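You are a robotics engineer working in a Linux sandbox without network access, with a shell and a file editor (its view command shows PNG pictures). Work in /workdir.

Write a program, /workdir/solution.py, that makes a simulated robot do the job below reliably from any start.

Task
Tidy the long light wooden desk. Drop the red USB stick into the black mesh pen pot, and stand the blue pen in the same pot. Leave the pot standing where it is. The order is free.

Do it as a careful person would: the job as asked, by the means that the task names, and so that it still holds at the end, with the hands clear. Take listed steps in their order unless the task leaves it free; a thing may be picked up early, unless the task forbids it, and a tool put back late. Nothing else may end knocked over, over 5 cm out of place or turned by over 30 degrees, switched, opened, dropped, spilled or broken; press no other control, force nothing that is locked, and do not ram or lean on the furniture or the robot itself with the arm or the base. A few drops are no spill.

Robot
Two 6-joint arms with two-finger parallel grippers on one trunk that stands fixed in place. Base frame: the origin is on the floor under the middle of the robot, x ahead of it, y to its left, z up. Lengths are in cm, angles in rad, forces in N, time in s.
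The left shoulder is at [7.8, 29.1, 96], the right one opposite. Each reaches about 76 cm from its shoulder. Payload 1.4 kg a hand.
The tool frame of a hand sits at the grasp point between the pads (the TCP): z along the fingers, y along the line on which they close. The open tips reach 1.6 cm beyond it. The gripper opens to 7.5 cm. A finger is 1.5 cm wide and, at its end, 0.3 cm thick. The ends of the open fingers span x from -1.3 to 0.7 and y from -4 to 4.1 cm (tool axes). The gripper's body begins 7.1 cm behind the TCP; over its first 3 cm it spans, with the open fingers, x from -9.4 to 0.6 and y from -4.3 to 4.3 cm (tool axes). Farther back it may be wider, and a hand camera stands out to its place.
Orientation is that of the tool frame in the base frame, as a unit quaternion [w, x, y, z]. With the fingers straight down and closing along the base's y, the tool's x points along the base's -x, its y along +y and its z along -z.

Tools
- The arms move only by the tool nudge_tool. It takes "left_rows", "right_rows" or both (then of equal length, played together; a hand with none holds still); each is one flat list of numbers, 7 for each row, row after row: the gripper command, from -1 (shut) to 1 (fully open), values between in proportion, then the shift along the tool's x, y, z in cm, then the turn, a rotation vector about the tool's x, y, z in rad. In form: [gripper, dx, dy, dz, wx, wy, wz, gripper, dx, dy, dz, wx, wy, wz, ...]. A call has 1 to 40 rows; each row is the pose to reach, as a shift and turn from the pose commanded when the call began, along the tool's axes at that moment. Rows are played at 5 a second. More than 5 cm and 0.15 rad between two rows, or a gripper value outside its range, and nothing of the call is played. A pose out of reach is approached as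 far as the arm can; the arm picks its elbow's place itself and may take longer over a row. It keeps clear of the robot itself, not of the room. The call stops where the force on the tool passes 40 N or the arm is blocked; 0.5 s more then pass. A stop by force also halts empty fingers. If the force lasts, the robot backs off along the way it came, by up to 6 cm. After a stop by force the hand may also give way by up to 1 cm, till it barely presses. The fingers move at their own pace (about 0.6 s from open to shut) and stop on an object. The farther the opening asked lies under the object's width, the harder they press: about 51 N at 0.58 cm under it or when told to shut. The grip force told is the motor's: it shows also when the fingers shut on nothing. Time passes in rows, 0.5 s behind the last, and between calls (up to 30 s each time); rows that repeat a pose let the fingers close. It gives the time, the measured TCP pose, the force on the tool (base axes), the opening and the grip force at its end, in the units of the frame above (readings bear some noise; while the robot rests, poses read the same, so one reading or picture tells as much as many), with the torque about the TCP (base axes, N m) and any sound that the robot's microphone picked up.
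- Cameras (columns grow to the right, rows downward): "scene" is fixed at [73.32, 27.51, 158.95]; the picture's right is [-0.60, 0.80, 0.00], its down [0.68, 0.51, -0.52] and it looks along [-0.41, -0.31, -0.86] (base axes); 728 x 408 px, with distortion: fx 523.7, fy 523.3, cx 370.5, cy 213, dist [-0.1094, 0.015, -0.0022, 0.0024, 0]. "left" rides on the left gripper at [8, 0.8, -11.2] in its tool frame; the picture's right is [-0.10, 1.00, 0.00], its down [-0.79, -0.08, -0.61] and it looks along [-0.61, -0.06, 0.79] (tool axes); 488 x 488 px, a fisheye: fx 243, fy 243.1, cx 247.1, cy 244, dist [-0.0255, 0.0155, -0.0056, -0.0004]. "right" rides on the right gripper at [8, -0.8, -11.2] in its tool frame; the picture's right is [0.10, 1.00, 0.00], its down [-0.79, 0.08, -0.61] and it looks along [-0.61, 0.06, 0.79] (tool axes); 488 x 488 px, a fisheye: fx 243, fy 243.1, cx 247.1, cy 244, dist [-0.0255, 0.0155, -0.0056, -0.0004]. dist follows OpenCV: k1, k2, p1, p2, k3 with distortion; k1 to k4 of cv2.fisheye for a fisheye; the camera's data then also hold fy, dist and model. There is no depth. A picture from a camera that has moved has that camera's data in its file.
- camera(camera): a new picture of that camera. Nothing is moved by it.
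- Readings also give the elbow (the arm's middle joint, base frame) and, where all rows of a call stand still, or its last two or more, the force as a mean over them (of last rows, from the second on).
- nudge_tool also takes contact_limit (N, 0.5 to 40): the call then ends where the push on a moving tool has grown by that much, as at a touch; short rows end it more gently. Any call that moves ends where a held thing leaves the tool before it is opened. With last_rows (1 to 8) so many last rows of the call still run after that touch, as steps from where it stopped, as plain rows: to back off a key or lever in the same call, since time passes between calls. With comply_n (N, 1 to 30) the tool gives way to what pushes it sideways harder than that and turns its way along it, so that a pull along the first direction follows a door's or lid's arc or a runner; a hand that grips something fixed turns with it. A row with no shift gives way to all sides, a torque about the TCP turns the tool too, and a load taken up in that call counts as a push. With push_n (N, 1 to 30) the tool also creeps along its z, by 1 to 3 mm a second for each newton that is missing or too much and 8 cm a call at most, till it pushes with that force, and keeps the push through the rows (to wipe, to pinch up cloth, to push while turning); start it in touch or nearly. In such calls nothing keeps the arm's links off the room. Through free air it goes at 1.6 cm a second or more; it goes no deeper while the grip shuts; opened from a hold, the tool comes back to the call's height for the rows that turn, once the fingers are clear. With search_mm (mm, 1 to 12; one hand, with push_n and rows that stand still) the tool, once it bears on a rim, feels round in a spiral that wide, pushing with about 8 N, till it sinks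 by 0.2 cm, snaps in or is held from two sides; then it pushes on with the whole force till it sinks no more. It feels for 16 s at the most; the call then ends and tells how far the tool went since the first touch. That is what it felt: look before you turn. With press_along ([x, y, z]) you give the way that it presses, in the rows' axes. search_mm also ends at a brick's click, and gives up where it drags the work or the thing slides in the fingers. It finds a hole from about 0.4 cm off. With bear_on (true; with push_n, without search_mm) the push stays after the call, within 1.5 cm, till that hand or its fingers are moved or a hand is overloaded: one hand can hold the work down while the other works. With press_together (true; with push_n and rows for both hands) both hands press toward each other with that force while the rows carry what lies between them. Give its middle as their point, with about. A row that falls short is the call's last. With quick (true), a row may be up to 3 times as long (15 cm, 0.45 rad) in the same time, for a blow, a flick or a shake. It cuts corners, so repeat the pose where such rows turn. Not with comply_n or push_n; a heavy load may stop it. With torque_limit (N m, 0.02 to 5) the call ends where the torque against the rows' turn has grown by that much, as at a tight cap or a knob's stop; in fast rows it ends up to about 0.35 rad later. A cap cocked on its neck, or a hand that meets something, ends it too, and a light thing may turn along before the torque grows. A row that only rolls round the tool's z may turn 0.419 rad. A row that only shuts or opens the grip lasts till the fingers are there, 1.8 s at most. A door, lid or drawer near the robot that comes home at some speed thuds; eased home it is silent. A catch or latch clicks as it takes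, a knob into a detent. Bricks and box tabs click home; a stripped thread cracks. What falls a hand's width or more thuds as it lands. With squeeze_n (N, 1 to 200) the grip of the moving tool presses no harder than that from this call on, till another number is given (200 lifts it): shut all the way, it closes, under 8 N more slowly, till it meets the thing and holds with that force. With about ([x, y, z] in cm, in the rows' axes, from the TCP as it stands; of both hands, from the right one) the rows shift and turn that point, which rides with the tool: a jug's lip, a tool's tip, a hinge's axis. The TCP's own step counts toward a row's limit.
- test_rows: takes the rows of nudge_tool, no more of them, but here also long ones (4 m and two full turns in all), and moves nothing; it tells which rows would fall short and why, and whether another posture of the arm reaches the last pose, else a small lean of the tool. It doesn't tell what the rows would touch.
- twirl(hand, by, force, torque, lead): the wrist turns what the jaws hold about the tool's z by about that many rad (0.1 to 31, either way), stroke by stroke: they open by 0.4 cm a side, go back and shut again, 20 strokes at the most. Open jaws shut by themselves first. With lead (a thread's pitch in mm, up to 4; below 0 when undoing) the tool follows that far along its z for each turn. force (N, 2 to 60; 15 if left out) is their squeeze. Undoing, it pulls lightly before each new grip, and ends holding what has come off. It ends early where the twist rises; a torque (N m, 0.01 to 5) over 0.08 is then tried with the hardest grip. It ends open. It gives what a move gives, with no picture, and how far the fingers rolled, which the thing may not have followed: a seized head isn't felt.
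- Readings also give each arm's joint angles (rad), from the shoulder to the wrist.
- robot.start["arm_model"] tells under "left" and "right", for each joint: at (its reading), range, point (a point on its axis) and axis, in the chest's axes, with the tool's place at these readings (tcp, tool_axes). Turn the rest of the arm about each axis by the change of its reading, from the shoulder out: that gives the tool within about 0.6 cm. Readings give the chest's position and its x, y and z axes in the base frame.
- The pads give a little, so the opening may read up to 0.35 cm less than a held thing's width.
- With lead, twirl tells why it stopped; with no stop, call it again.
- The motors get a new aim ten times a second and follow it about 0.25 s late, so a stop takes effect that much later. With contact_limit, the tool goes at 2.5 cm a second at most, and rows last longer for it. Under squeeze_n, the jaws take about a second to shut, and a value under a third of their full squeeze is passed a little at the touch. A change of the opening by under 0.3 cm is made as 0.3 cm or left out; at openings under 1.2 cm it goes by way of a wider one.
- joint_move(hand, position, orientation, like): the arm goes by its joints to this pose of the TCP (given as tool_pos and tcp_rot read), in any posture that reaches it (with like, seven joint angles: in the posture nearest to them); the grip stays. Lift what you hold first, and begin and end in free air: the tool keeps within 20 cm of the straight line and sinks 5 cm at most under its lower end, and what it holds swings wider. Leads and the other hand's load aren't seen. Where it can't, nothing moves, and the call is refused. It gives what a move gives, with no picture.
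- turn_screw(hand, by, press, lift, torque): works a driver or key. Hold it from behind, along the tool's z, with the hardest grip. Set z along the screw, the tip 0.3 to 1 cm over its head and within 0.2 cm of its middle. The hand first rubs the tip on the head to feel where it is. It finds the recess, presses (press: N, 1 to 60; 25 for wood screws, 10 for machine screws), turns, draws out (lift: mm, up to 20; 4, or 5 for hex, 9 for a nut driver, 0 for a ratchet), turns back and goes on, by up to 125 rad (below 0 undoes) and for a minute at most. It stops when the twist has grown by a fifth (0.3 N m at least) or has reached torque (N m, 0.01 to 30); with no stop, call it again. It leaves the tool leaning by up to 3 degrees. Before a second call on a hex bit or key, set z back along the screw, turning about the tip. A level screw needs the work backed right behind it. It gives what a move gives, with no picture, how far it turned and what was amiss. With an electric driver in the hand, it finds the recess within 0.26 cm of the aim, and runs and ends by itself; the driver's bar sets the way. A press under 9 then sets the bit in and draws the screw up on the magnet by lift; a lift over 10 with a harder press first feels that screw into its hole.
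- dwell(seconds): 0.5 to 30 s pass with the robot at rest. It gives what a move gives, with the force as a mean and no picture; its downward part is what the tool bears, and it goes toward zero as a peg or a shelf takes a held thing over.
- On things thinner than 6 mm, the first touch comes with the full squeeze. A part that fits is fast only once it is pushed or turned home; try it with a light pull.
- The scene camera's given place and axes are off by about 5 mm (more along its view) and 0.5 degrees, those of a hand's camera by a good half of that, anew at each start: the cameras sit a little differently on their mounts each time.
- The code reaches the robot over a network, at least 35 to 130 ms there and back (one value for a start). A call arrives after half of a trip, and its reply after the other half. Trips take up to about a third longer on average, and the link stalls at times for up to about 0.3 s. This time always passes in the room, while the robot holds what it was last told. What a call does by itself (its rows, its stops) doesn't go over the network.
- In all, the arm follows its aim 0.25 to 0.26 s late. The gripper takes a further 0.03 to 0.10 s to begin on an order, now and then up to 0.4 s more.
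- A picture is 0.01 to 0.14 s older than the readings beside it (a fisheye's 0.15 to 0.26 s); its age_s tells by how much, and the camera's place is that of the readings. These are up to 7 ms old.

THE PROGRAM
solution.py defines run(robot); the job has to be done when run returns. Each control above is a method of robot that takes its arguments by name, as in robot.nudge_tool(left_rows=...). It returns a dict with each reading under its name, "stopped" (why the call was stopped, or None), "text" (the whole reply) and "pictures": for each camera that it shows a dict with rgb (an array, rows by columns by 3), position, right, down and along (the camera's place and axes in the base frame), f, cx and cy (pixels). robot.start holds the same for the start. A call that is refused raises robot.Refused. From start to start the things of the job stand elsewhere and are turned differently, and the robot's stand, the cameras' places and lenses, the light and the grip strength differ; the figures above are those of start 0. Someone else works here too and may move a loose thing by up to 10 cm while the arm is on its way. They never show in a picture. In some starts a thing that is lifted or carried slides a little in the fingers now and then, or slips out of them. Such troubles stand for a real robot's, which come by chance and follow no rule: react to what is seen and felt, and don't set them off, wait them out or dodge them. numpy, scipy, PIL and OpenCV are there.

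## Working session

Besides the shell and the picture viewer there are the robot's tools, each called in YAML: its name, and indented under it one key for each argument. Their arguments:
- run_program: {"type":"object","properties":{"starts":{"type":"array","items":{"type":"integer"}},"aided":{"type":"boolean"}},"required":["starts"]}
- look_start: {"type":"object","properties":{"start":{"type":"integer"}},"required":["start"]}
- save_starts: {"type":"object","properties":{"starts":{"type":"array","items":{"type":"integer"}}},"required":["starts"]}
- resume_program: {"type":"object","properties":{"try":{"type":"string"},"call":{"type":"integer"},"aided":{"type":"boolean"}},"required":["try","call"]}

Start 0 reads:
time: 0.0
left_tool_pos: [28.81, 16.88, 98.9]
left_tcp_rot: [0.002, 0.002, 1.0, 0.003]
left_contact_force: [0.5, 0.8, -0.7]
left_torque: [-0.01, 0.0, -0.01]
left_width: 7.49
left_grasp_force: 0.0
left_joint angles: [0.454, 0.113, 0.0, 1.669, 1.358, 1.578, 0.449]
left_elbow: [10.49, 27.79, 122.19]
right_tool_pos: [27.36, -44.66, 98.67]
right_tcp_rot: [0.0, 0.001, 1.0, -0.007]
right_contact_force: [-0.1, -0.1, -0.1]
right_torque: [-0.04, 0.02, -0.01]
right_width: 7.49
right_grasp_force: 0.1
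right_joint angles: [-0.511, 0.086, 0.0, 1.71, 1.34, 1.583, -0.51]
right_elbow: [9.71, -32.1, 122.3]
chest position: [-0.0, -0.01, 96.01]
chest axes: [[1.0, 0.0, 0.0], [0.0, 1.0, 0.0], [0.0, 0.0, 1.0]]
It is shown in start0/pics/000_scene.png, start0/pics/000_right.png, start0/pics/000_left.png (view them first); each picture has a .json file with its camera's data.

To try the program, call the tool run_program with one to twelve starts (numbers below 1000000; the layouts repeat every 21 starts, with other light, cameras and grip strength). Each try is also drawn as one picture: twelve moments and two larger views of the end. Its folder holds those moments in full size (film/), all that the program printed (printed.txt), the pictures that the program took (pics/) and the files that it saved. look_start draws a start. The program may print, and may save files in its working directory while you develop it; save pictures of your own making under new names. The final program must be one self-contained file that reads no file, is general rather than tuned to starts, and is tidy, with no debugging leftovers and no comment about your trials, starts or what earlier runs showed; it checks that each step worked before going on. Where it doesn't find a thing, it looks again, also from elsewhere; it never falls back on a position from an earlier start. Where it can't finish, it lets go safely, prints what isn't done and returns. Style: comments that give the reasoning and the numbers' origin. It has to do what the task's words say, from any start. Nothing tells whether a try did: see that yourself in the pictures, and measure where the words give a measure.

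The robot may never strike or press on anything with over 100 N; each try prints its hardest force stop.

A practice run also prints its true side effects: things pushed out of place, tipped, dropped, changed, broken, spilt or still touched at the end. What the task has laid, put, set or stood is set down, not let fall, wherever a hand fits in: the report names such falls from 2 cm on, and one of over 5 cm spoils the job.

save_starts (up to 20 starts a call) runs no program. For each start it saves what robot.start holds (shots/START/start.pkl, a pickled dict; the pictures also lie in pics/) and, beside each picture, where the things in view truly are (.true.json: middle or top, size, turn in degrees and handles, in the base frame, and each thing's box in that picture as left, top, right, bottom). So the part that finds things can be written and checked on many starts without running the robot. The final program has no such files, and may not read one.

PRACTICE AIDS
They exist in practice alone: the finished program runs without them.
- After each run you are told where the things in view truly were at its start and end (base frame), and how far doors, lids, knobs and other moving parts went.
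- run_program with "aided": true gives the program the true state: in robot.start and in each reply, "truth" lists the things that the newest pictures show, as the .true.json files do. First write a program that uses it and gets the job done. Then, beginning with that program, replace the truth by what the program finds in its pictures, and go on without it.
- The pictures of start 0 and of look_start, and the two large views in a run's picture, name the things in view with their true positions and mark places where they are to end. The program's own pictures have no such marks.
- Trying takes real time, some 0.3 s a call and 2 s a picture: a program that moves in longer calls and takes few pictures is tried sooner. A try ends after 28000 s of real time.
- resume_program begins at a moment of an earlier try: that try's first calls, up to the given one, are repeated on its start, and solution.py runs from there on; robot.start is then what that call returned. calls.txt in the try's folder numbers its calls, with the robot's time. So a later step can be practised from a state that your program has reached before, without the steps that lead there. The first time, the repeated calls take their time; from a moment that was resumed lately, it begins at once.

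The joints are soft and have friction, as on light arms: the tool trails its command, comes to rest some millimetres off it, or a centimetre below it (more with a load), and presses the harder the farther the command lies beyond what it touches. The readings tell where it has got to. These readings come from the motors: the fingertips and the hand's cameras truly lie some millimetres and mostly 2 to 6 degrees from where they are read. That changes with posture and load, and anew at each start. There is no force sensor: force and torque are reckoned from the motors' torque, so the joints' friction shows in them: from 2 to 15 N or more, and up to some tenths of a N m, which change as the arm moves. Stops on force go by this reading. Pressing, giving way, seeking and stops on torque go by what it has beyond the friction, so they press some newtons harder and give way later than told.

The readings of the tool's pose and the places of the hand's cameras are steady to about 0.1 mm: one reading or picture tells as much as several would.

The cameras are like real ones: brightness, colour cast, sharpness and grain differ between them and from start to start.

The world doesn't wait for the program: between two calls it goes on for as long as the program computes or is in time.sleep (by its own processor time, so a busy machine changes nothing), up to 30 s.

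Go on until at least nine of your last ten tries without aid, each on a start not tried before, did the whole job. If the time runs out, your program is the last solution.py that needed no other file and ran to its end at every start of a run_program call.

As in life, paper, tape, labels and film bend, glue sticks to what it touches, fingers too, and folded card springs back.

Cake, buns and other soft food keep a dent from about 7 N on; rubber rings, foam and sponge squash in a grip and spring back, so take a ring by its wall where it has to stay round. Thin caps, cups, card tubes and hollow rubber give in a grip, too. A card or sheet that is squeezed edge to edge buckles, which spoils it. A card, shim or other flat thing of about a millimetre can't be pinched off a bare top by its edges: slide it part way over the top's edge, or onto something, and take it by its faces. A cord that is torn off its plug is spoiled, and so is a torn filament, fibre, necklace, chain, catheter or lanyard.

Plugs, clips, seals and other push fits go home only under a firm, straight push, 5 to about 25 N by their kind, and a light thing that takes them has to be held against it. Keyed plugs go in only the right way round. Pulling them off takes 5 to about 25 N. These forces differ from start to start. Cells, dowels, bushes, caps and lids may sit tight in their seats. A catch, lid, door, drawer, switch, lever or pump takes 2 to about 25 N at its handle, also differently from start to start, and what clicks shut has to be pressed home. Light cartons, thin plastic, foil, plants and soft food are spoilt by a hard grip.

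```bash
cd /workdir; ls -laR . | head -50; cat start0/pics/*.json; nproc; python3 -V; python3 -c "import cv2,scipy,numpy;print(cv2.__version__,scipy.__version__,numpy.__version__)"
```

```text
.:
total 16
drwxr-xr-x  4 agent agent 4096 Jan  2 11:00 .
drwxr-xr-x 22 root  root  4096 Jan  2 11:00 ..
drwxr-xr-x  2 agent agent 4096 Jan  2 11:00 pics
drwxr-xr-x  3 agent agent 4096 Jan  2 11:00 start0

./pics:
total 8
drwxr-xr-x 2 agent agent 4096 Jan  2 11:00 .
drwxr-xr-x 4 agent agent 4096 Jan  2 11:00 ..

./start0:
total 12
drwxr-xr-x 3 agent agent 4096 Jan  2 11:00 .
drwxr-xr-x 4 agent agent 4096 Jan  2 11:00 ..
drwxr-xr-x 2 agent agent 4096 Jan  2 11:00 pics

./start0/pics:
total 912
drwxr-xr-x 2 agent agent   4096 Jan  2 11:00 .
drwxr-xr-x 3 agent agent   4096 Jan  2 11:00 ..
-rw-r--r-- 1 agent agent    275 Jan  1  1970 000_left.json
-rw-r--r-- 1 agent agent 284355 Jan  1  1970 000_left.png
-rw-r--r-- 1 agent agent    275 Jan  1  1970 000_right.json
-rw-r--r-- 1 agent agent 230533 Jan  1  1970 000_right.png
-rw-r--r-- 1 agent agent    274 Jan  1  1970 000_scene.json
-rw-r--r-- 1 agent agent 391845 Jan  1  1970 000_scene.png
{"position": [20.76, 17.68, 109.94], "right": [0.1011, 0.9949, 0.0061], "down": [0.7842, -0.0834, 0.6149], "along": [0.6122, -0.0573, -0.7887], "f": 243.0, "cx": 247.1, "cy": 244.0, "fy": 243.1, "dist": [-0.0255, 0.0155, -0.0056, -0.0004], "model": "fisheye", "age_s": 0.202}{"position": [19.41, -45.18, 109.88], "right": [-0.0959, 0.9953, -0.0132], "down": [0.7871, 0.0839, 0.611], "along": [0.6093, 0.0482, -0.7915], "f": 243.0, "cx": 247.1, "cy": 244.0, "fy": 243.1, "dist": [-0.0255, 0.0155, -0.0056, -0.0004], "model": "fisheye", "age_s": 0.175}{"position": [73.32, 27.51, 158.95], "right": [-0.5998, 0.8001, 0.0], "down": [0.6845, 0.5131, -0.5179], "along":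 [-0.4144, -0.3107, -0.8554], "f": 523.7, "cx": 370.5, "cy": 213.0, "fy": 523.3, "dist": [-0.1094, 0.015, -0.0022, 0.0024, 0], "model": "radial", "age_s": 0.083}2
Python 3.13.15
4.12.0 1.16.1 2.3.5
```

View /workdir/start0/pics/000_scene.png

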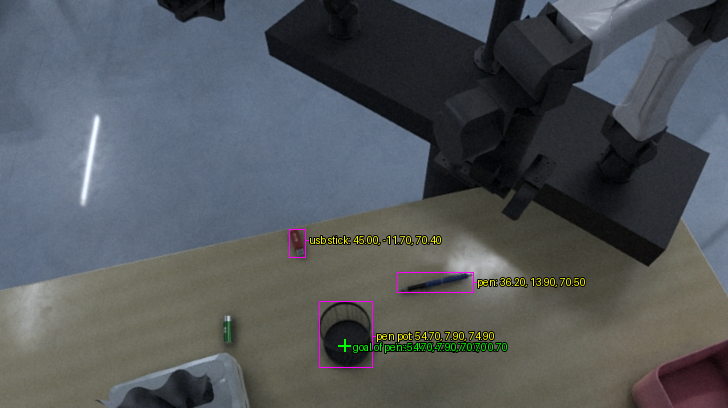

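View /workdir/start0/pics/000_right.png

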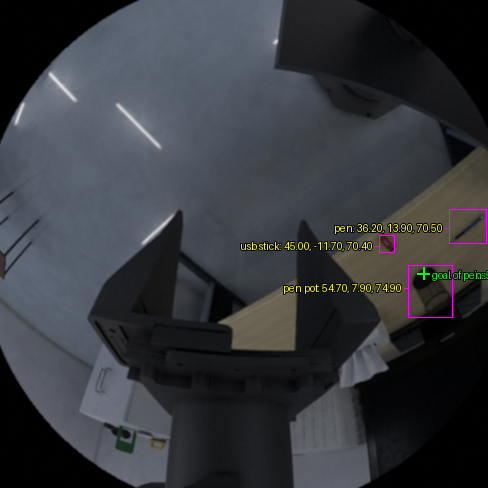

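View /workdir/start0/pics/000_left.png

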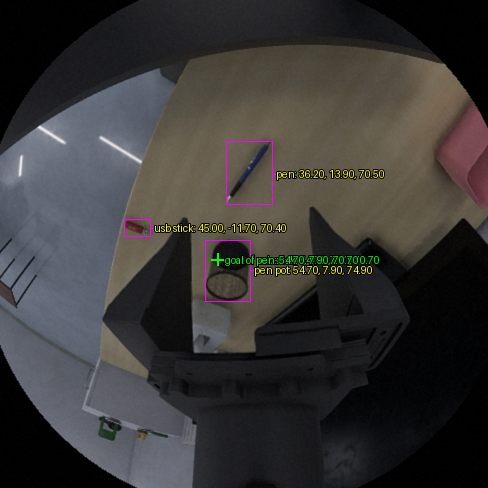

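save_starts:
  starts: [0,1,2,3,4,5,6,7,8,9,10,11,12,13,14,15,16,17,18,19]

```text
shots/0: start.pkl, pics/000_scene.true.json, pics/000_right.true.json, pics/000_left.true.json
shots/1: start.pkl, pics/000_scene.true.json, pics/000_right.true.json, pics/000_left.true.json
shots/2: start.pkl, pics/000_scene.true.json, pics/000_right.true.json, pics/000_left.true.json
shots/3: start.pkl, pics/000_scene.true.json, pics/000_right.true.json, pics/000_left.true.json
shots/4: start.pkl, pics/000_scene.true.json, pics/000_right.true.json, pics/000_left.true.json
shots/5: start.pkl, pics/000_scene.true.json, pics/000_right.true.json, pics/000_left.true.json
shots/6: start.pkl, pics/000_scene.true.json, pics/000_right.true.json, pics/000_left.true.json
shots/7: start.pkl, pics/000_scene.true.json, pics/000_right.true.json, pics/000_left.true.json
shots/8: start.pkl, pics/000_scene.true.json, pics/000_right.true.json, pics/000_left.true.json
shots/9: start.pkl, pics/000_scene.true.json, pics/000_right.true.json, pics/000_left.true.json
shots/10: start.pkl, pics/000_scene.true.json, pics/000_right.true.json, pics/000_left.true.json
shots/11: start.pkl, pics/000_scene.true.json, pics/000_right.true.json, pics/000_left.true.json
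shots/12: start.pkl, pics/000_scene.true.json, pics/000_right.true.json, pics/000_left.true.json
shots/13: start.pkl, pics/000_scene.true.json, pics/000_right.true.json, pics/000_left.true.json
shots/14: start.pkl, pics/000_scene.true.json, pics/000_right.true.json, pics/000_left.true.json
shots/15: start.pkl, pics/000_scene.true.json, pics/000_right.true.json, pics/000_left.true.json
shots/16: start.pkl, pics/000_scene.true.json, pics/000_right.true.json, pics/000_left.true.json
shots/17: start.pkl, pics/000_scene.true.json, pics/000_right.true.json, pics/000_left.true.json
shots/18: start.pkl, pics/000_scene.true.json, pics/000_right.true.json, pics/000_left.true.json
shots/19: start.pkl, pics/000_scene.true.json, pics/000_right.true.json, pics/000_left.true.json
```

```bash
cd /workdir; ls -R shots/0; cat shots/0/pics/*.true.json; python3 -c "
import pickle,pprint
s=pickle.load(open('shots/0/start.pkl','rb'))
for k,v in s.items():
    if k=='pictures':
        for c,p in v.items(): print(c,{a:(b if a!='rgb' else b.shape) for a,b in p.items()})
    else: print(k,repr(v))
"
```

```text
shots/0:
pics
start.pkl

shots/0/pics:
000_left.json
000_left.png
000_left.true.json
000_right.json
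000_right.png
000_right.true.json
000_scene.json
000_scene.png
000_scene.true.json
{"time_s": 0.0, "things": [{"name": "usb stick", "centre": [45.0, -11.7, 70.4], "size": [5.8, 1.8, 0.9], "yaw": 57.0, "tilt": 0, "foot_top_z": [70.0, 70.9], "box": [124, 219, 150, 236]}, {"name": "pen pot", "centre": [54.7, 7.9, 74.9], "size": [8.0, 8.0, 9.8], "yaw": 107.0, "tilt": 0, "foot_top_z": [70.0, 79.8], "box": [205, 240, 250, 301]}, {"name": "pen", "centre": [36.2, 13.9, 70.5], "size": [14.2, 1.2, 1.0], "yaw": -40.0, "tilt": 0, "foot_top_z": [70.0, 71.0], "box": [226, 141, 272, 204]}]}{"time_s": 0.0, "things": [{"name": "usb stick", "centre": [45.0, -11.7, 70.4], "size": [5.8, 1.8, 0.9], "yaw": 57.0, "tilt": 0, "foot_top_z": [70.0, 70.9], "box": [379, 235, 394, 252]}, {"name": "pen pot", "centre": [54.7, 7.9, 74.9], "size": [8.0, 8.0, 9.8], "yaw": 107.0, "tilt": 0, "foot_top_z": [70.0, 79.8], "box": [408, 265, 452, 317]}, {"name": "pen", "centre": [36.2, 13.9, 70.5], "size": [14.2, 1.2, 1.0], "yaw": -40.0, "tilt": 0, "foot_top_z": [70.0, 71.0], "box": [449, 209, 486, 243]}]}{"time_s": 0.0, "things": [{"name": "usb stick", "centre": [45.0, -11.7, 70.4], "size": [5.8, 1.8, 0.9], "yaw": 57.0, "tilt": 0, "foot_top_z": [70.0, 70.9], "box": [289, 229, 305, 257]}, {"name": "pen pot", "centre": [54.7, 7.9, 74.9], "size": [8.0, 8.0, 9.8], "yaw": 107.0, "tilt": 0, "foot_top_z": [70.0, 79.8], "box": [319, 301, 372, 367]}, {"name": "pen", "centre": [36.2, 13.9, 70.5], "size": [14.2, 1.2, 1.0], "yaw": -40.0, "tilt": 0, "foot_top_z": [70.0, 71.0], "box": [397, 272, 473, 292]}]}stopped None
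text 'time: 0.0\nleft_tool_pos: [28.81, 16.88, 98.9]\nleft_tcp_rot: [0.002, 0.002, 1.0, 0.003]\nleft_contact_force: [0.5, 0.8, -0.7]\nleft_torque: [-0.01, 0.0, -0.01]\nleft_width: 7.49\nleft_grasp_force: 0.0\nleft_joint angles: [0.454, 0.113, 0.0, 1.669, 1.358, 1.578, 0.449]\nleft_elbow: [10.49, 27.79, 122.19]\nright_tool_pos: [27.36, -44.66, 98.67]\nright_tcp_rot: [0.0, 0.001, 1.0, -0.007]\nright_contact_force: [-0.1, -0.1, -0.1]\nright_torque: [-0.04, 0.02, -0.01]\nright_width: 7.49\nright_grasp_force: 0.1\nright_joint angles: [-0.511, 0.086, 0.0, 1.71, 1.34, 1.583, -0.51]\nright_elbow: [9.71, -32.1, 122.3]\nchest position: [-0.0, -0.01, 96.01]\nchest axes: [[1.0, 0.0, 0.0], [0.0, 1.0, 0.0], [0.0, 0.0, 1.0]]'
time 0.0
left_tool_pos [28.81, 16.88, 98.9]
left_tcp_rot [0.002, 0.002, 1.0, 0.003]
left_contact_force [0.5, 0.8, -0.7]
left_torque [-0.01, 0.0, -0.01]
left_width 7.49
left_grasp_force 0.0
left_joint angles [0.454, 0.113, 0.0, 1.669, 1.358, 1.578, 0.449]
left_elbow [10.49, 27.79, 122.19]
right_tool_pos [27.36, -44.66, 98.67]
right_tcp_rot [0.0, 0.001, 1.0, -0.007]
right_contact_force [-0.1, -0.1, -0.1]
right_torque [-0.04, 0.02, -0.01]
right_width 7.49
right_grasp_force 0.1
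right_joint angles [-0.511, 0.086, 0.0, 1.71, 1.34, 1.583, -0.51]
right_elbow [9.71, -32.1, 122.3]
chest position [-0.0, -0.01, 96.01]
chest axes [[1.0, 0.0, 0.0], [0.0, 1.0, 0.0], [0.0, 0.0, 1.0]]
scene {'position': array([ 73.32,  27.51, 158.95]), 'right': array([-0.5998,  0.8001,  0.    ]), 'down': array([ 0.6845,  0.5131, -0.5179]), 'along': array([-0.4144, -0.3107, -0.8554]), 'f': 523.7, 'cx': 370.5, 'cy': 213.0, 'fy': 523.3, 'dist': array([-0.1094,  0.015 , -0.0022,  0.0024,  0.    ]), 'model': 'radial', 'age_s': 0.083, 'rgb': (408, 728, 3)}
right {'position': array([ 19.41, -45.18, 109.88]), 'right': array([-0.0959,  0.9953, -0.0132]), 'down': array([0.7871, 0.0839, 0.611 ]), 'along': array([ 0.6093,  0.0482, -0.7915]), 'f': 243.0, 'cx': 247.1, 'cy': 244.0, 'fy': 243.1, 'dist': array([-0.0255,  0.0155, -0.0056, -0.0004]), 'model': 'fisheye', 'age_s': 0.175, 'rgb': (488, 488, 3)}
left {'position': array([ 20.76,  17.68, 109.94]), 'right': array([0.1011, 0.9949, 0.0061]), 'down': array([ 0.7842, -0.0834,  0.6149]), 'along': array([ 0.6122, -0.0573, -0.7887]), 'f': 243.0, 'cx': 247.1, 'cy': 244.0, 'fy': 243.1, 'dist': array([-0.0255,  0.0155, -0.0056, -0.0004]), 'model': 'fisheye', 'age_s': 0.202, 'rgb': (488, 488, 3)}
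arm_model {'left': {'at': [0.45344, 0.1138, 0.0, 1.66923, 1.35804, 1.5776, 0.44907], 'range': [[-2.58309, 3.01942], [-1.53589, 2.05949], [0.0, 0.0], [0.03491, 3.05433], [-1.53589, 1.53589], [0.03491, 3.10669], [-2.05949, 2.05949]], 'point': [[6.0, 30.0, -4.09], [7.8, 29.12, 0.0], [7.8, 29.12, 0.0], [10.49, 27.81, 26.23], [33.16, 16.76, 26.93], [36.71, 15.04, 19.54], [33.17, 16.79, 16.0]], 'axis': [[0.0, 0.0, -1.0], [0.438, 0.899, 0.0], [0.0, 0.0, 0.0], [0.438, 0.899, 0.0], [0.438, 0.899, 0.0], [0.899, -0.438, 0.0005], [-0.0034, -0.0059, 1.0]], 'slides': [False, False, False, False, False, False, False], 'tcp': [28.82, 16.88, 2.89], 'tool_axes': [[-1.0, 0.0043, -0.0034], [0.0043, 1.0, 0.0059], [0.0034, 0.0059, -1.0]]}, 'right': {'at': [-0.51138, 0.08587, 0.0, 1.7099, 1.34006, 1.58266, -0.50894], 'range': [[-2.58309, 3.01942], [-1.53589, 2.05949], [0.0, 0.0], [0.03491, 3.05433], [-1.53589, 1.53589], [0.03491, 3.10669], [-2.05949, 2.05949]], 'point': [[6.0, -30.0, -4.09], [7.75, -30.98, 0.0], [7.75, -30.98, 0.0], [9.72, -32.08, 26.3], [31.71, -44.43, 26.69], [35.19, -46.38, 19.31], [31.75, -44.5, 15.76]], 'axis': [[0.0, 0.0, 1.0], [0.4894, 0.8721, 0.0], [0.0, 0.0, 0.0], [0.4894, 0.8721, 0.0], [0.4894, 0.8721, 0.0], [-0.872, 0.4894, -0.0058], [-0.0007, -0.0132, -0.9999]], 'slides': [False, False, False, False, False, False, False], 'tcp': [27.34, -44.66, 2.66], 'tool_axes': [[-1.0, 0.0025, 0.0007], [0.0025, 0.9999, -0.0132], [-0.0007, -0.0132, -0.9999]]}}
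```

```bash
cd /workdir; cat > tbl.py <<'E'
import pickle,json,sys,glob,numpy as np,cv2
ids=sorted(int(p.split('/')[1]) for p in glob.glob('shots/*'))
for i in ids:
    s=pickle.load(open(f'shots/{i}/start.pkl','rb'))
    th={}
    seen={}
    for c in ['scene','left','right']:
        for t in json.load(open(f'shots/{i}/pics/000_{c}.true.json'))['things']:
            th[t['name']]=t; seen.setdefault(t['name'],[]).append(c[0])
    print(i,'cam',s['pictures']['scene']['position'],s['pictures']['scene']['along'],s['pictures']['scene']['f'],'L',s['left_tool_pos'],'R',s['right_tool_pos'],s['chest position'])
    for n,t in th.items(): print('    ',n,t['centre'],t['size'],t['yaw'],t['foot_top_z'],seen[n])
E
python3 tbl.py
python3 -c "
import cv2,numpy as np
for k in range(0,20,6):
    ims=[cv2.imread(f'shots/{i}/pics/000_scene.png') for i in range(k,min(k+6,20))]
    for j,im in enumerate(ims): cv2.putText(im,str(k+j),(5,25),0,1,(0,255,255),2)
    while len(ims)<6: ims.append(ims[0]*0)
    cv2.imwrite(f'pics/m{k}.png',np.vstack([np.hstack(ims[j:j+2]) for j in (0,2,4)]))
"
```

```text
0 cam [ 73.32  27.51 158.95] [-0.4144 -0.3107 -0.8554] 523.7 L [28.81, 16.88, 98.9] R [27.36, -44.66, 98.67] [-0.0, -0.01, 96.01]
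     usb stick [45.0, -11.7, 70.4] [5.8, 1.8, 0.9] 57.0 [70.0, 70.9] ['s', 'l', 'r']
     pen pot [54.7, 7.9, 74.9] [8.0, 8.0, 9.8] 107.0 [70.0, 79.8] ['s', 'l', 'r']
     pen [36.2, 13.9, 70.5] [14.2, 1.2, 1.0] -40.0 [70.0, 71.0] ['s', 'l', 'r']
1 cam [ 87.27 -62.34 136.22] [-0.65    0.4826 -0.5871] 452.6 L [26.79, 5.09, 99.03] R [22.31, -50.49, 98.88] [-0.0, 0.02, 96.01]
     usb stick [56.8, -26.3, 70.4] [5.8, 1.8, 0.9] 45.0 [70.0, 70.9] ['s', 'l', 'r']
     pen pot [37.5, -10.0, 74.9] [8.0, 8.0, 9.8] 11.0 [70.0, 79.8] ['s', 'l', 'r']
     pen [52.7, 3.9, 70.5] [14.2, 1.2, 1.0] 126.0 [70.0, 71.0] ['s', 'l', 'r']
2 cam [ 18.63 -58.13 158.7 ] [ 0.1453  0.5136 -0.8456] 428.3 L [30.21, 13.88, 98.98] R [25.95, -46.65, 98.7] [-0.0, 0.01, 95.99]
     usb stick [55.9, -15.9, 70.4] [5.8, 1.8, 0.9] 25.0 [70.0, 70.9] ['s', 'l', 'r']
     pen pot [42.1, -2.3, 74.9] [8.0, 8.0, 9.8] 173.0 [70.0, 79.8] ['s', 'l', 'r']
     pen [33.3, 15.6, 70.5] [14.2, 1.2, 1.0] -80.0 [70.0, 71.0] ['s', 'l', 'r']
     thick old television [67.7, 32.8, 99.0] [80.0, 21.0, 58.0] -40.0 [70.0, 128.0] ['s', 'l', 'r']
3 cam [118.98 -14.78 159.95] [-0.761   0.1031 -0.6405] 523.7 L [26.63, 5.9, 99.03] R [29.21, -15.93, 101.13] [0.01, 0.0, 96.0]
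     usb stick [51.1, -13.4, 70.4] [5.8, 1.8, 0.9] -25.0 [70.0, 70.9] ['s', 'l', 'r']
     pen pot [39.0, -6.9, 74.9] [8.0, 8.0, 9.8] -57.0 [70.0, 79.8] ['s', 'l', 'r']
     pen [23.5, 7.3, 70.5] [14.2, 1.2, 1.0] -8.0 [70.0, 71.0] ['s', 'l', 'r']
     aa battery [51.9, -24.0, 70.7] [5.0, 1.4, 1.5] 45.0 [70.0, 71.4] ['s', 'l', 'r']
4 cam [104.21  -4.7  143.42] [-0.7331 -0.0843 -0.6749] 523.7 L [26.46, 7.11, 98.97] R [32.07, -22.88, 98.92] [-0.01, 0.0, 96.0]
     usb stick [57.6, -26.2, 70.4] [5.8, 1.8, 0.9] -69.0 [70.0, 70.9] ['s', 'l', 'r']
     pen pot [61.2, -3.0, 74.9] [8.0, 8.0, 9.8] -98.0 [70.0, 79.8] ['s', 'l', 'r']
     pen [40.9, 2.6, 70.5] [14.2, 1.2, 1.0] 15.0 [70.0, 71.0] ['s', 'l', 'r']
5 cam [ 90.35  -5.02 130.05] [-0.8032  0.0403 -0.5943] 472.3 L [30.62, 12.8, 99.02] R [25.25, -9.93, 101.44] [0.01, 0.0, 95.99]
     usb stick [47.5, -4.4, 70.4] [5.8, 1.8, 0.9] 54.0 [70.0, 70.9] ['s', 'l', 'r']
     pen pot [37.5, -11.4, 74.9] [8.0, 8.0, 9.8] 154.0 [70.0, 79.8] ['s', 'l', 'r']
     pen [20.5, 9.9, 70.5] [14.2, 1.2, 1.0] 118.0 [70.0, 71.0] ['s', 'l', 'r']
     thick old television [67.7, 32.7, 99.0] [80.0, 21.0, 58.0] -40.0 [70.0, 128.0] ['s', 'l', 'r']
6 cam [ 73.66  22.25 152.67] [-0.4545 -0.4184 -0.7864] 523.7 L [27.09, 1.66, 99.06] R [28.66, -27.03, 98.9] [-0.01, -0.0, 96.01]
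     usb stick [56.8, -29.3, 70.4] [5.8, 1.8, 0.9] -179.0 [70.0, 70.9] ['s', 'l', 'r']
     pen pot [46.1, -16.0, 74.9] [8.0, 8.0, 9.8] 7.0 [70.0, 79.8] ['s', 'l', 'r']
     pen [34.2, -2.7, 70.5] [14.2, 1.2, 1.0] -11.0 [70.0, 71.0] ['s', 'l', 'r']
7 cam [ 29.36  64.36 133.53] [ 0.0099 -0.7847 -0.6199] 519.7 L [30.71, 13.48, 98.93] R [29.08, -16.45, 98.91] [-0.01, 0.0, 96.0]
     usb stick [51.8, -15.4, 70.4] [5.8, 1.8, 0.9] -7.0 [70.0, 70.9] ['s', 'l', 'r']
     pen pot [41.5, -0.2, 74.9] [8.0, 8.0, 9.8] -51.0 [70.0, 79.8] ['s', 'l', 'r']
     pen [39.2, 12.7, 70.5] [14.2, 1.2, 1.0] 78.0 [70.0, 71.0] ['s', 'l', 'r']
8 cam [ 85.48 -41.09 143.7 ] [-0.6472  0.2882 -0.7058] 474.1 L [29.49, 15.83, 98.93] R [26.31, -46.56, 99.06] [0.02, 0.01, 95.99]
     usb stick [53.7, -16.6, 70.4] [5.8, 1.8, 0.9] -24.0 [70.0, 70.9] ['s', 'l', 'r']
     pen pot [52.3, -4.4, 74.9] [8.0, 8.0, 9.8] 50.0 [70.0, 79.8] ['s', 'l', 'r']
     pen [34.1, 20.5, 70.5] [14.2, 1.2, 1.0] 81.0 [70.0, 71.0] ['s', 'l', 'r']
     thick old television [67.7, 32.7, 99.0] [80.0, 21.0, 58.0] -40.0 [70.0, 128.0] ['s', 'l', 'r']
9 cam [ 50.18 -77.74 141.36] [-0.0931  0.7696 -0.6317] 516.1 L [31.7, 11.03, 98.94] R [23.77, -49.14, 98.74] [-0.01, 0.0, 96.0]
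     usb stick [57.2, -24.5, 70.4] [5.8, 1.8, 0.9] -94.0 [70.0, 70.9] ['s', 'l', 'r']
     pen pot [50.1, -9.0, 74.9] [8.0, 8.0, 9.8] -147.0 [70.0, 79.8] ['s', 'l', 'r']
     pen [43.1, 10.7, 70.5] [14.2, 1.2, 1.0] 6.0 [70.0, 71.0] ['s', 'l', 'r']
10 cam [ 96.29  -6.82 145.95] [-0.6764  0.0999 -0.7298] 518.4 L [25.39, 10.12, 101.29] R [25.95, -46.43, 98.82] [0.01, -0.02, 96.02]
     usb stick [56.1, -11.4, 70.4] [5.8, 1.8, 0.9] -39.0 [70.0, 70.9] ['s', 'l', 'r']
     pen pot [57.0, 4.2, 74.9] [8.0, 8.0, 9.8] 99.0 [70.0, 79.8] ['s', 'l', 'r']
     pen [36.6, 4.9, 70.5] [14.2, 1.2, 1.0] -41.0 [70.0, 71.0] ['s', 'l', 'r']
11 cam [ 95.62 -15.73 142.06] [-0.7068  0.1299 -0.6954] 432.2 L [25.85, 8.41, 98.92] R [28.86, -16.48, 102.84] [0.01, -0.0, 95.98]
     usb stick [59.6, -12.2, 70.4] [5.8, 1.8, 0.9] -50.0 [70.0, 70.9] ['s', 'l', 'r']
     pen pot [45.0, -0.6, 74.9] [8.0, 8.0, 9.8] -25.0 [70.0, 79.8] ['s', 'l', 'r']
     pen [31.5, 3.2, 70.5] [14.2, 1.2, 1.0] 76.0 [70.0, 71.0] ['s', 'l', 'r']
12 cam [104.69   4.04 142.72] [-0.7306 -0.0191 -0.6825] 467.5 L [29.79, 14.82, 98.98] R [29.72, -14.57, 101.18] [0.0, -0.0, 96.01]
     usb stick [56.3, -10.9, 70.4] [5.8, 1.8, 0.9] -5.0 [70.0, 70.9] ['s', 'l', 'r']
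     pen pot [53.0, -0.9, 74.9] [8.0, 8.0, 9.8] -6.0 [70.0, 79.8] ['s', 'l', 'r']
     pen [62.0, 12.6, 70.5] [14.2, 1.2, 1.0] 116.0 [70.0, 71.0] ['s', 'l', 'r']
13 cam [ 76.49  -4.81 142.9 ] [-0.6698  0.1351 -0.7301] 473.2 L [29.7, 14.8, 98.96] R [31.22, -10.95, 98.88] [-0.02, -0.0, 96.01]
     usb stick [41.7, -3.3, 70.4] [5.8, 1.8, 0.9] -80.0 [70.0, 70.9] ['s', 'l', 'r']
     pen pot [37.7, 5.4, 74.9] [8.0, 8.0, 9.8] 33.0 [70.0, 79.8] ['s', 'l', 'r']
     pen [25.1, 5.7, 70.5] [14.2, 1.2, 1.0] 46.0 [70.0, 71.0] ['s', 'l', 'r']
     aa battery [54.5, -11.6, 70.7] [5.0, 1.4, 1.5] 45.0 [70.0, 71.4] ['s', 'l', 'r']
14 cam [ 72.48 -47.16 146.93] [-0.5061  0.5277 -0.6822] 523.7 L [32.76, 22.46, 98.94] R [27.66, -44.07, 98.69] [0.0, -0.0, 96.0]
     usb stick [49.7, -1.6, 70.4] [5.8, 1.8, 0.9] -107.0 [70.0, 70.9] ['s', 'l', 'r']
     pen pot [31.7, -3.3, 74.9] [8.0, 8.0, 9.8] 34.0 [70.0, 79.8] ['s', 'l', 'r']
     pen [28.0, 15.8, 70.5] [14.2, 1.2, 1.0] 36.0 [70.0, 71.0] ['s', 'l', 'r']
     pink plastic box [29.4, 53.4, 75.5] [12.0, 19.0, 11.0] 53.0 [70.0, 81.0] ['s', 'l', 'r']
     thick old television [74.7, 25.7, 99.0] [80.0, 21.0, 58.0] -40.0 [70.0, 128.0] ['s', 'l', 'r']
15 cam [ 77.73  29.17 150.99] [-0.5676 -0.3589 -0.741 ] 521.0 L [30.76, 13.39, 100.99] R [29.07, -16.26, 98.91] [0.01, -0.0, 95.99]
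     usb stick [55.2, -12.3, 70.4] [5.8, 1.8, 0.9] 17.0 [70.0, 70.9] ['s', 'l', 'r']
     pen pot [41.4, -6.0, 74.9] [8.0, 8.0, 9.8] 9.0 [70.0, 79.8] ['s', 'l', 'r']
     pen [26.1, 16.8, 70.5] [14.2, 1.2, 1.0] -41.0 [70.0, 71.0] ['s', 'l', 'r']
     aa battery [54.1, -21.8, 70.7] [5.0, 1.4, 1.5] 45.0 [70.0, 71.4] ['s', 'l', 'r']
16 cam [ 83.81  16.6  150.96] [-0.6526 -0.1142 -0.7491] 468.1 L [32.32, 28.09, 98.96] R [29.24, -41.68, 98.7] [0.01, -0.0, 96.02]
     usb stick [51.8, -2.6, 70.4] [5.8, 1.8, 0.9] 14.0 [70.0, 70.9] ['s', 'l', 'r']
     pen pot [35.0, 5.7, 74.9] [8.0, 8.0, 9.8] -130.0 [70.0, 79.8] ['s', 'l', 'r']
     pen [26.9, 20.9, 70.5] [14.2, 1.2, 1.0] -64.0 [70.0, 71.0] ['s', 'l', 'r']
     thick old television [71.2, 36.3, 99.0] [80.0, 21.0, 58.0] -40.0 [70.0, 128.0] ['s', 'l', 'r']
     pink plastic box [25.8, 64.0, 75.5] [12.0, 19.0, 11.0] 53.0 [70.0, 81.0] ['s', 'l', 'r']
17 cam [ 76.7  -26.67 150.02] [-0.5434  0.3048 -0.7822] 454.2 L [26.44, 7.21, 98.91] R [29.69, -15.12, 101.55] [0.01, 0.0, 95.99]
     usb stick [45.0, -21.0, 70.4] [5.8, 1.8, 0.9] 132.0 [70.0, 70.9] ['s', 'l', 'r']
     pen pot [40.3, -2.4, 74.9] [8.0, 8.0, 9.8] 104.0 [70.0, 79.8] ['s', 'l', 'r']
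     pen [32.8, 10.5, 70.5] [14.2, 1.2, 1.0] -165.0 [70.0, 71.0] ['s', 'l', 'r']
     aa battery [62.0, -19.2, 70.7] [5.0, 1.4, 1.5] 45.0 [70.0, 71.4] ['s', 'l', 'r']
18 cam [ 10.3  -74.01 133.1 ] [ 0.3168  0.7786 -0.5417] 523.7 L [27.14, 0.27, 99.1] R [27.9, -27.9, 101.3] [-0.01, -0.02, 96.01]
     usb stick [44.3, -23.8, 70.4] [5.8, 1.8, 0.9] -118.0 [70.0, 70.9] ['s', 'l', 'r']
     pen pot [32.3, -13.5, 74.9] [8.0, 8.0, 9.8] -123.0 [70.0, 79.8] ['s', 'l', 'r']
     pen [24.7, -0.8, 70.5] [14.2, 1.2, 1.0] 15.0 [70.0, 71.0] ['s', 'l', 'r']
     aa battery [35.3, -45.0, 70.7] [5.0, 1.4, 1.5] 0.0 [70.0, 71.4] ['s', 'l', 'r']
19 cam [ 82.34 -76.5  166.19] [-0.3681  0.6003 -0.71  ] 523.7 L [26.88, 5.27, 98.94] R [28.83, -16.7, 98.95] [-0.0, -0.01, 96.01]
     usb stick [59.1, -16.8, 70.4] [5.8, 1.8, 0.9] 108.0 [70.0, 70.9] ['s', 'l', 'r']
     pen pot [45.3, -10.1, 74.9] [8.0, 8.0, 9.8] 131.0 [70.0, 79.8] ['s', 'l', 'r']
     pen [46.8, 8.1, 70.5] [14.2, 1.2, 1.0] -133.0 [70.0, 71.0] ['s', 'l', 'r']
```

View /workdir/pics/m0.png

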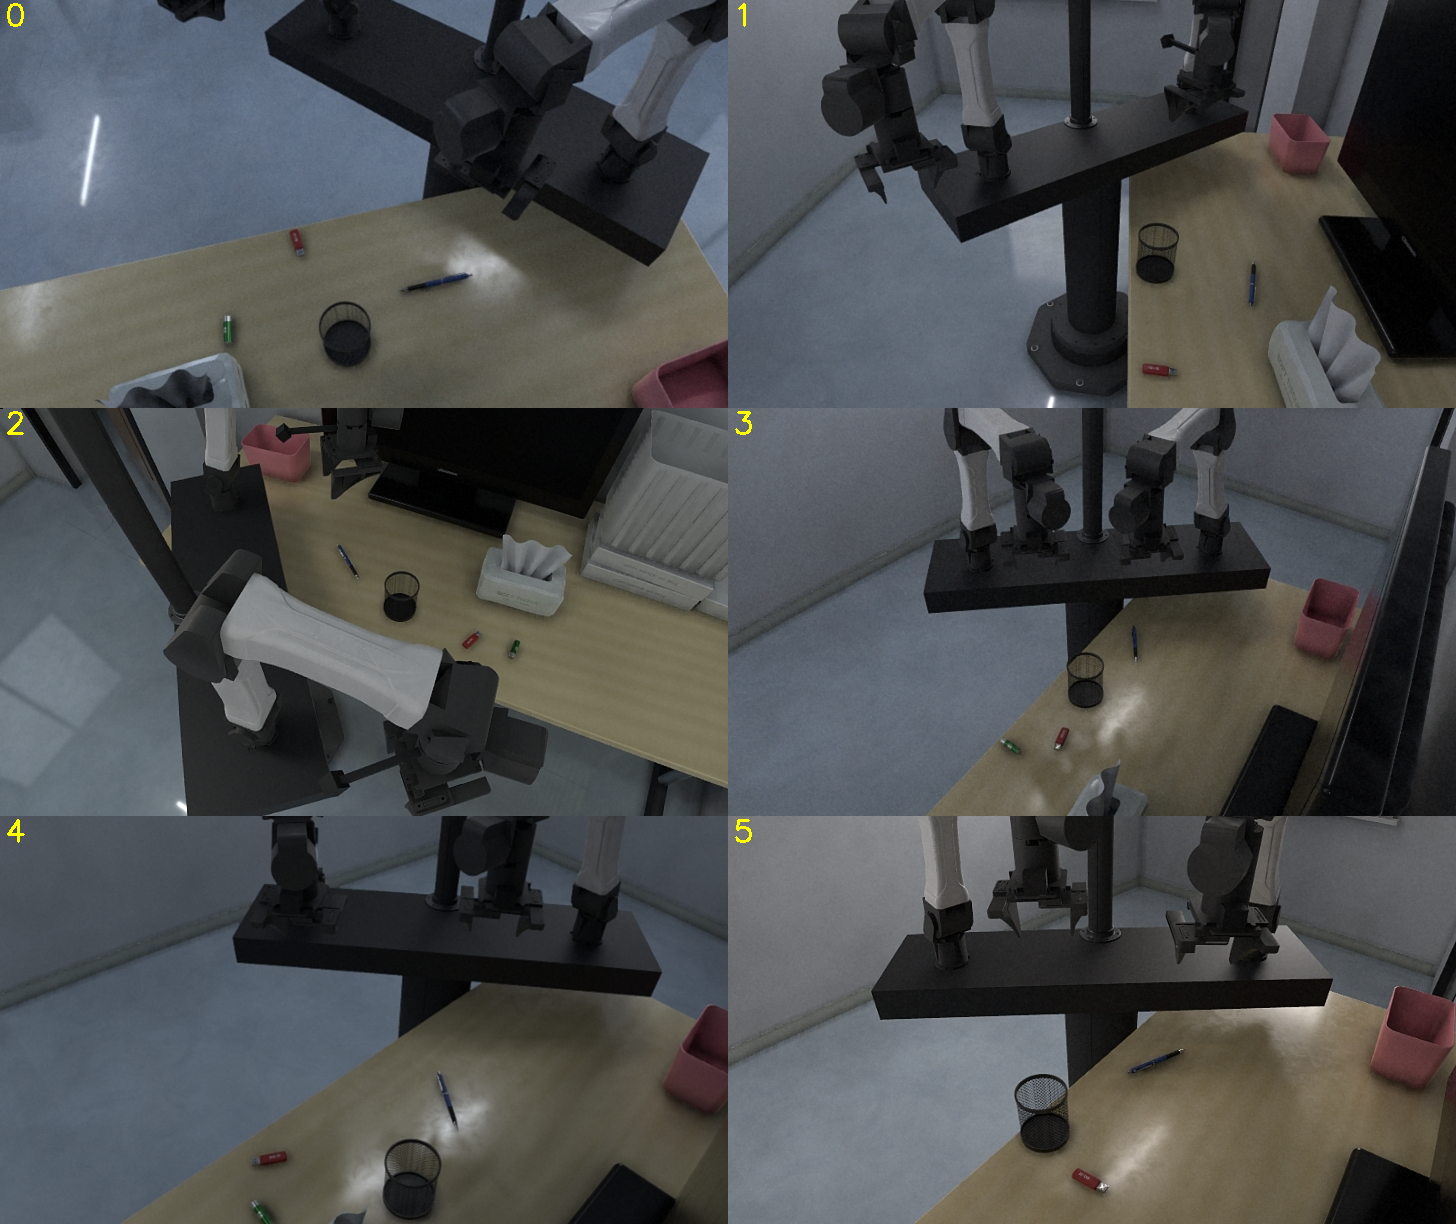

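View /workdir/pics/m6.png

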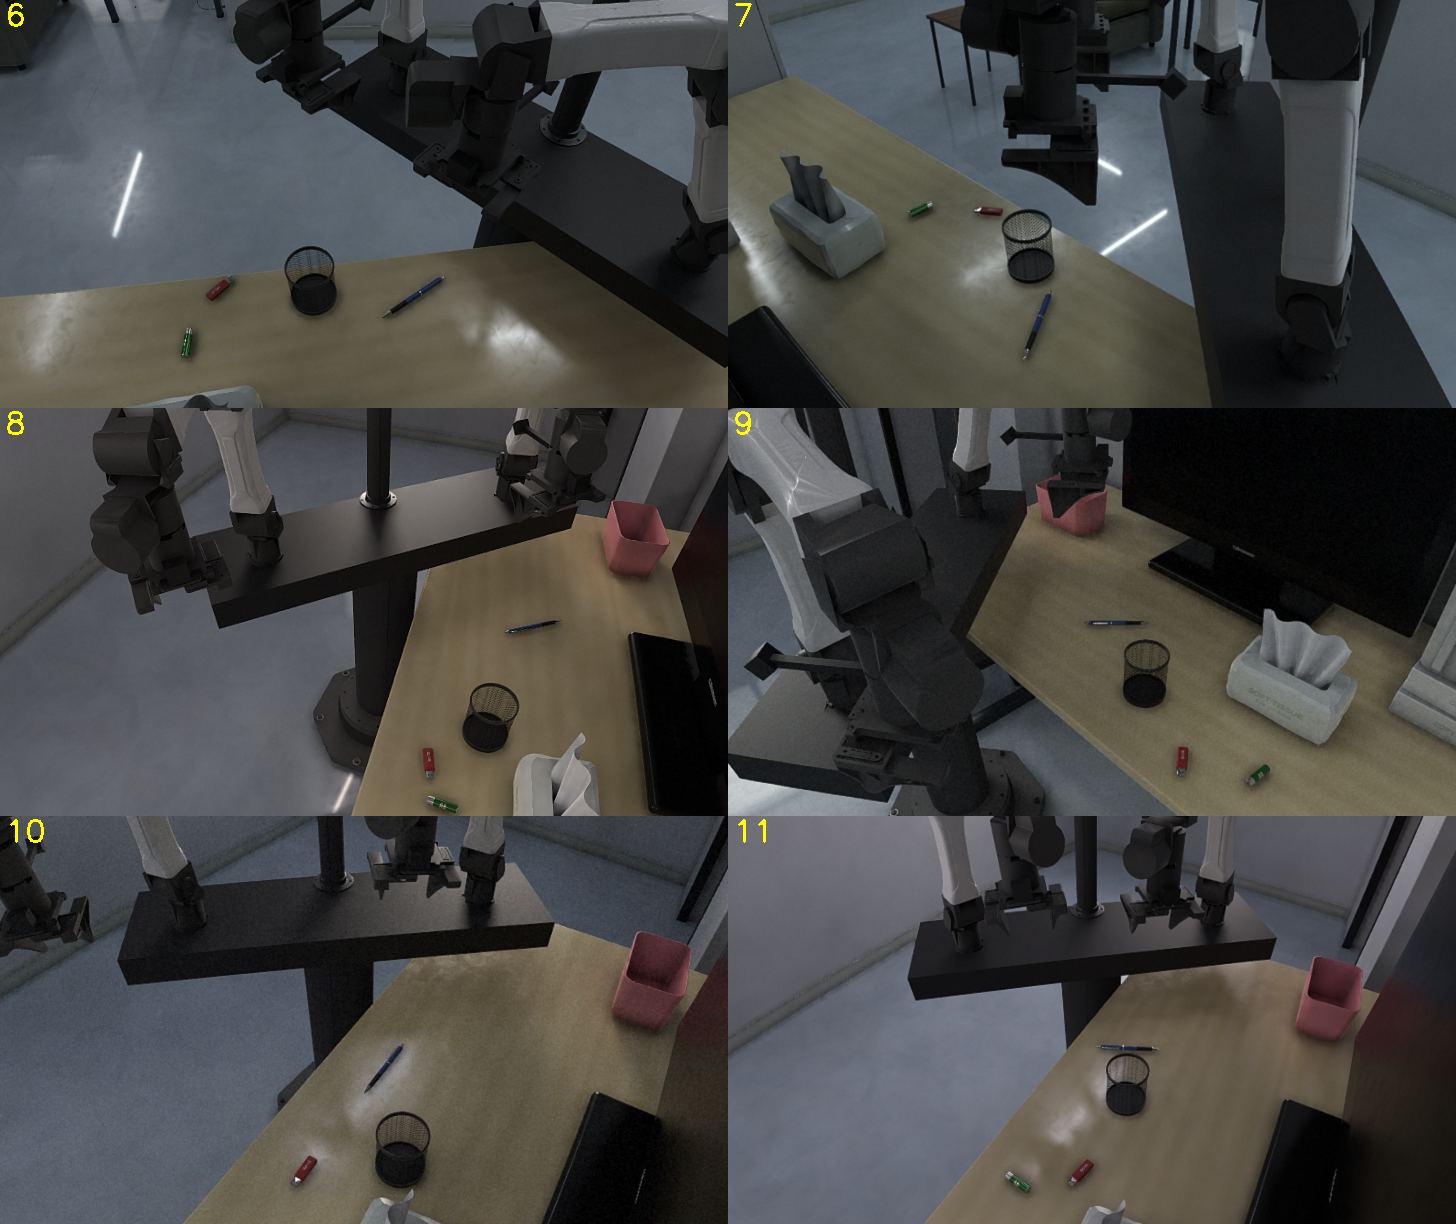

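View /workdir/pics/m12.png

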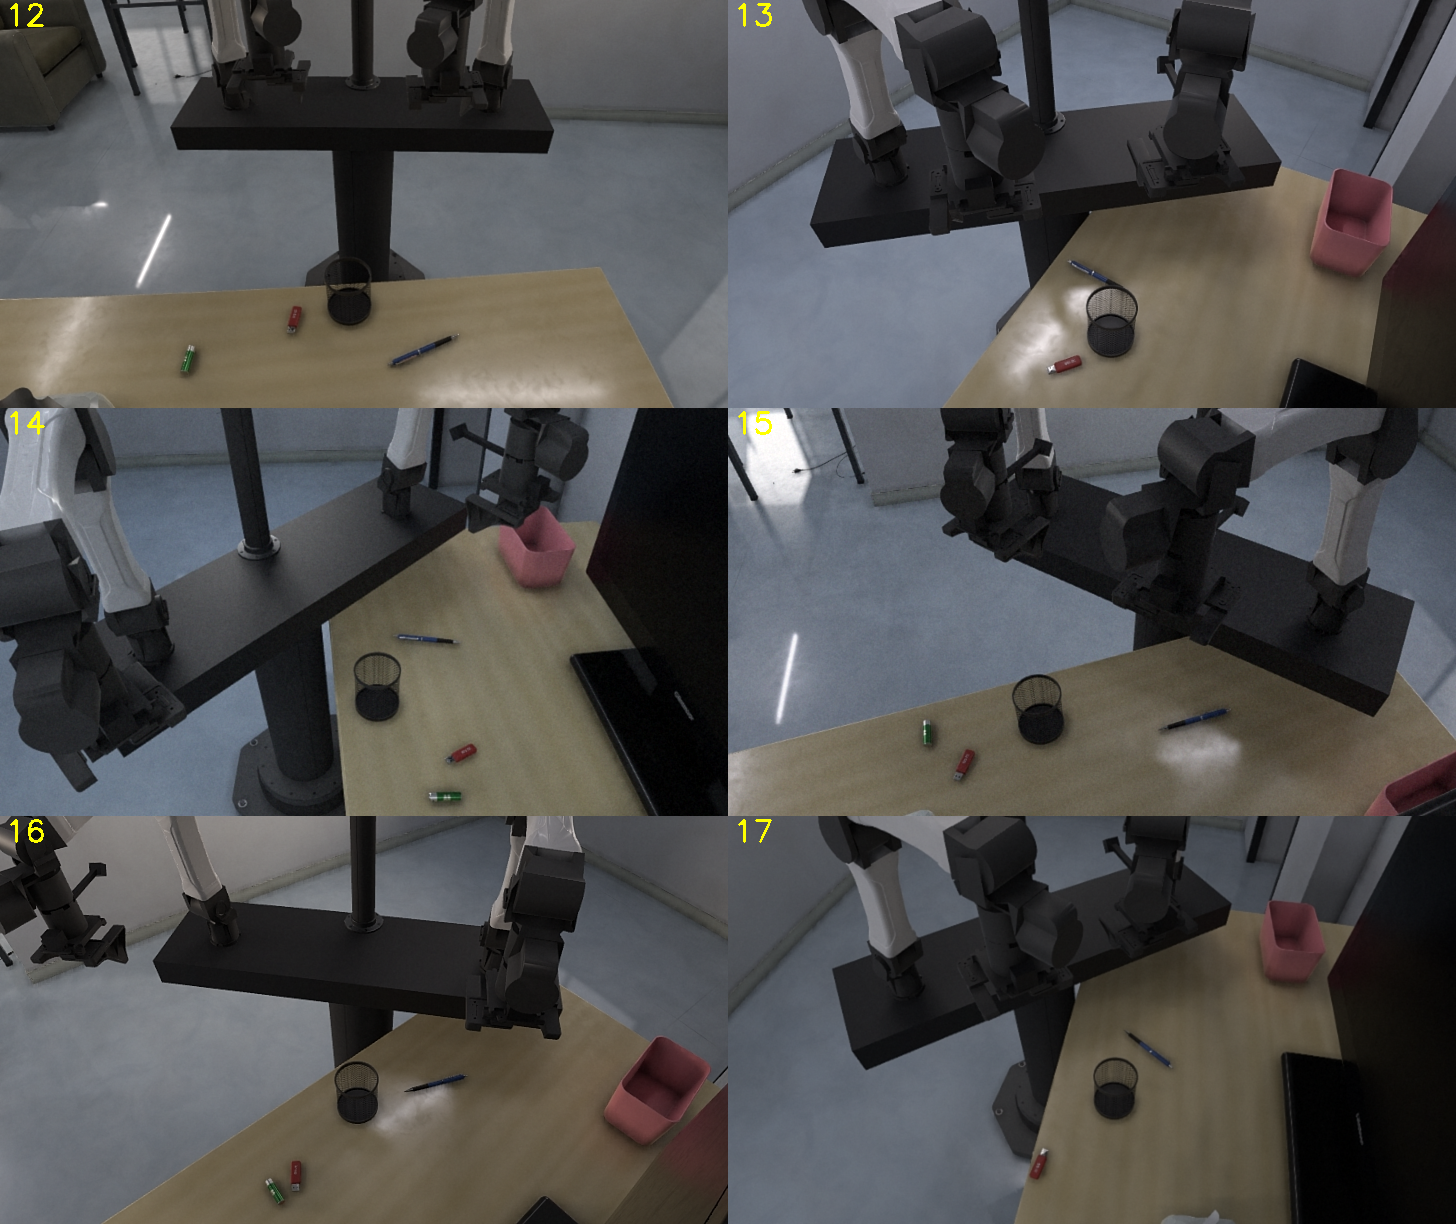

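save_starts:
  starts: [20,21,22,23,24,25,26,27,28,29,30,31,32,33,34,35,36,37,38,39]

```text
shots/20: start.pkl, pics/000_scene.true.json, pics/000_right.true.json, pics/000_left.true.json
shots/21: start.pkl, pics/000_scene.true.json, pics/000_right.true.json, pics/000_left.true.json
shots/22: start.pkl, pics/000_scene.true.json, pics/000_right.true.json, pics/000_left.true.json
shots/23: start.pkl, pics/000_scene.true.json, pics/000_right.true.json, pics/000_left.true.json
shots/24: start.pkl, pics/000_scene.true.json, pics/000_right.true.json, pics/000_left.true.json
shots/25: start.pkl, pics/000_scene.true.json, pics/000_right.true.json, pics/000_left.true.json
shots/26: start.pkl, pics/000_scene.true.json, pics/000_right.true.json, pics/000_left.true.json
shots/27: start.pkl, pics/000_scene.true.json, pics/000_right.true.json, pics/000_left.true.json
shots/28: start.pkl, pics/000_scene.true.json, pics/000_right.true.json, pics/000_left.true.json
shots/29: start.pkl, pics/000_scene.true.json, pics/000_right.true.json, pics/000_left.true.json
shots/30: start.pkl, pics/000_scene.true.json, pics/000_right.true.json, pics/000_left.true.json
shots/31: start.pkl, pics/000_scene.true.json, pics/000_right.true.json, pics/000_left.true.json
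shots/32: start.pkl, pics/000_scene.true.json, pics/000_right.true.json, pics/000_left.true.json
shots/33: start.pkl, pics/000_scene.true.json, pics/000_right.true.json, pics/000_left.true.json
shots/34: start.pkl, pics/000_scene.true.json, pics/000_right.true.json, pics/000_left.true.json
shots/35: start.pkl, pics/000_scene.true.json, pics/000_right.true.json, pics/000_left.true.json
shots/36: start.pkl, pics/000_scene.true.json, pics/000_right.true.json, pics/000_left.true.json
shots/37: start.pkl, pics/000_scene.true.json, pics/000_right.true.json, pics/000_left.true.json
shots/38: start.pkl, pics/000_scene.true.json, pics/000_right.true.json, pics/000_left.true.json
shots/39: start.pkl, pics/000_scene.true.json, pics/000_right.true.json, pics/000_left.true.json
```

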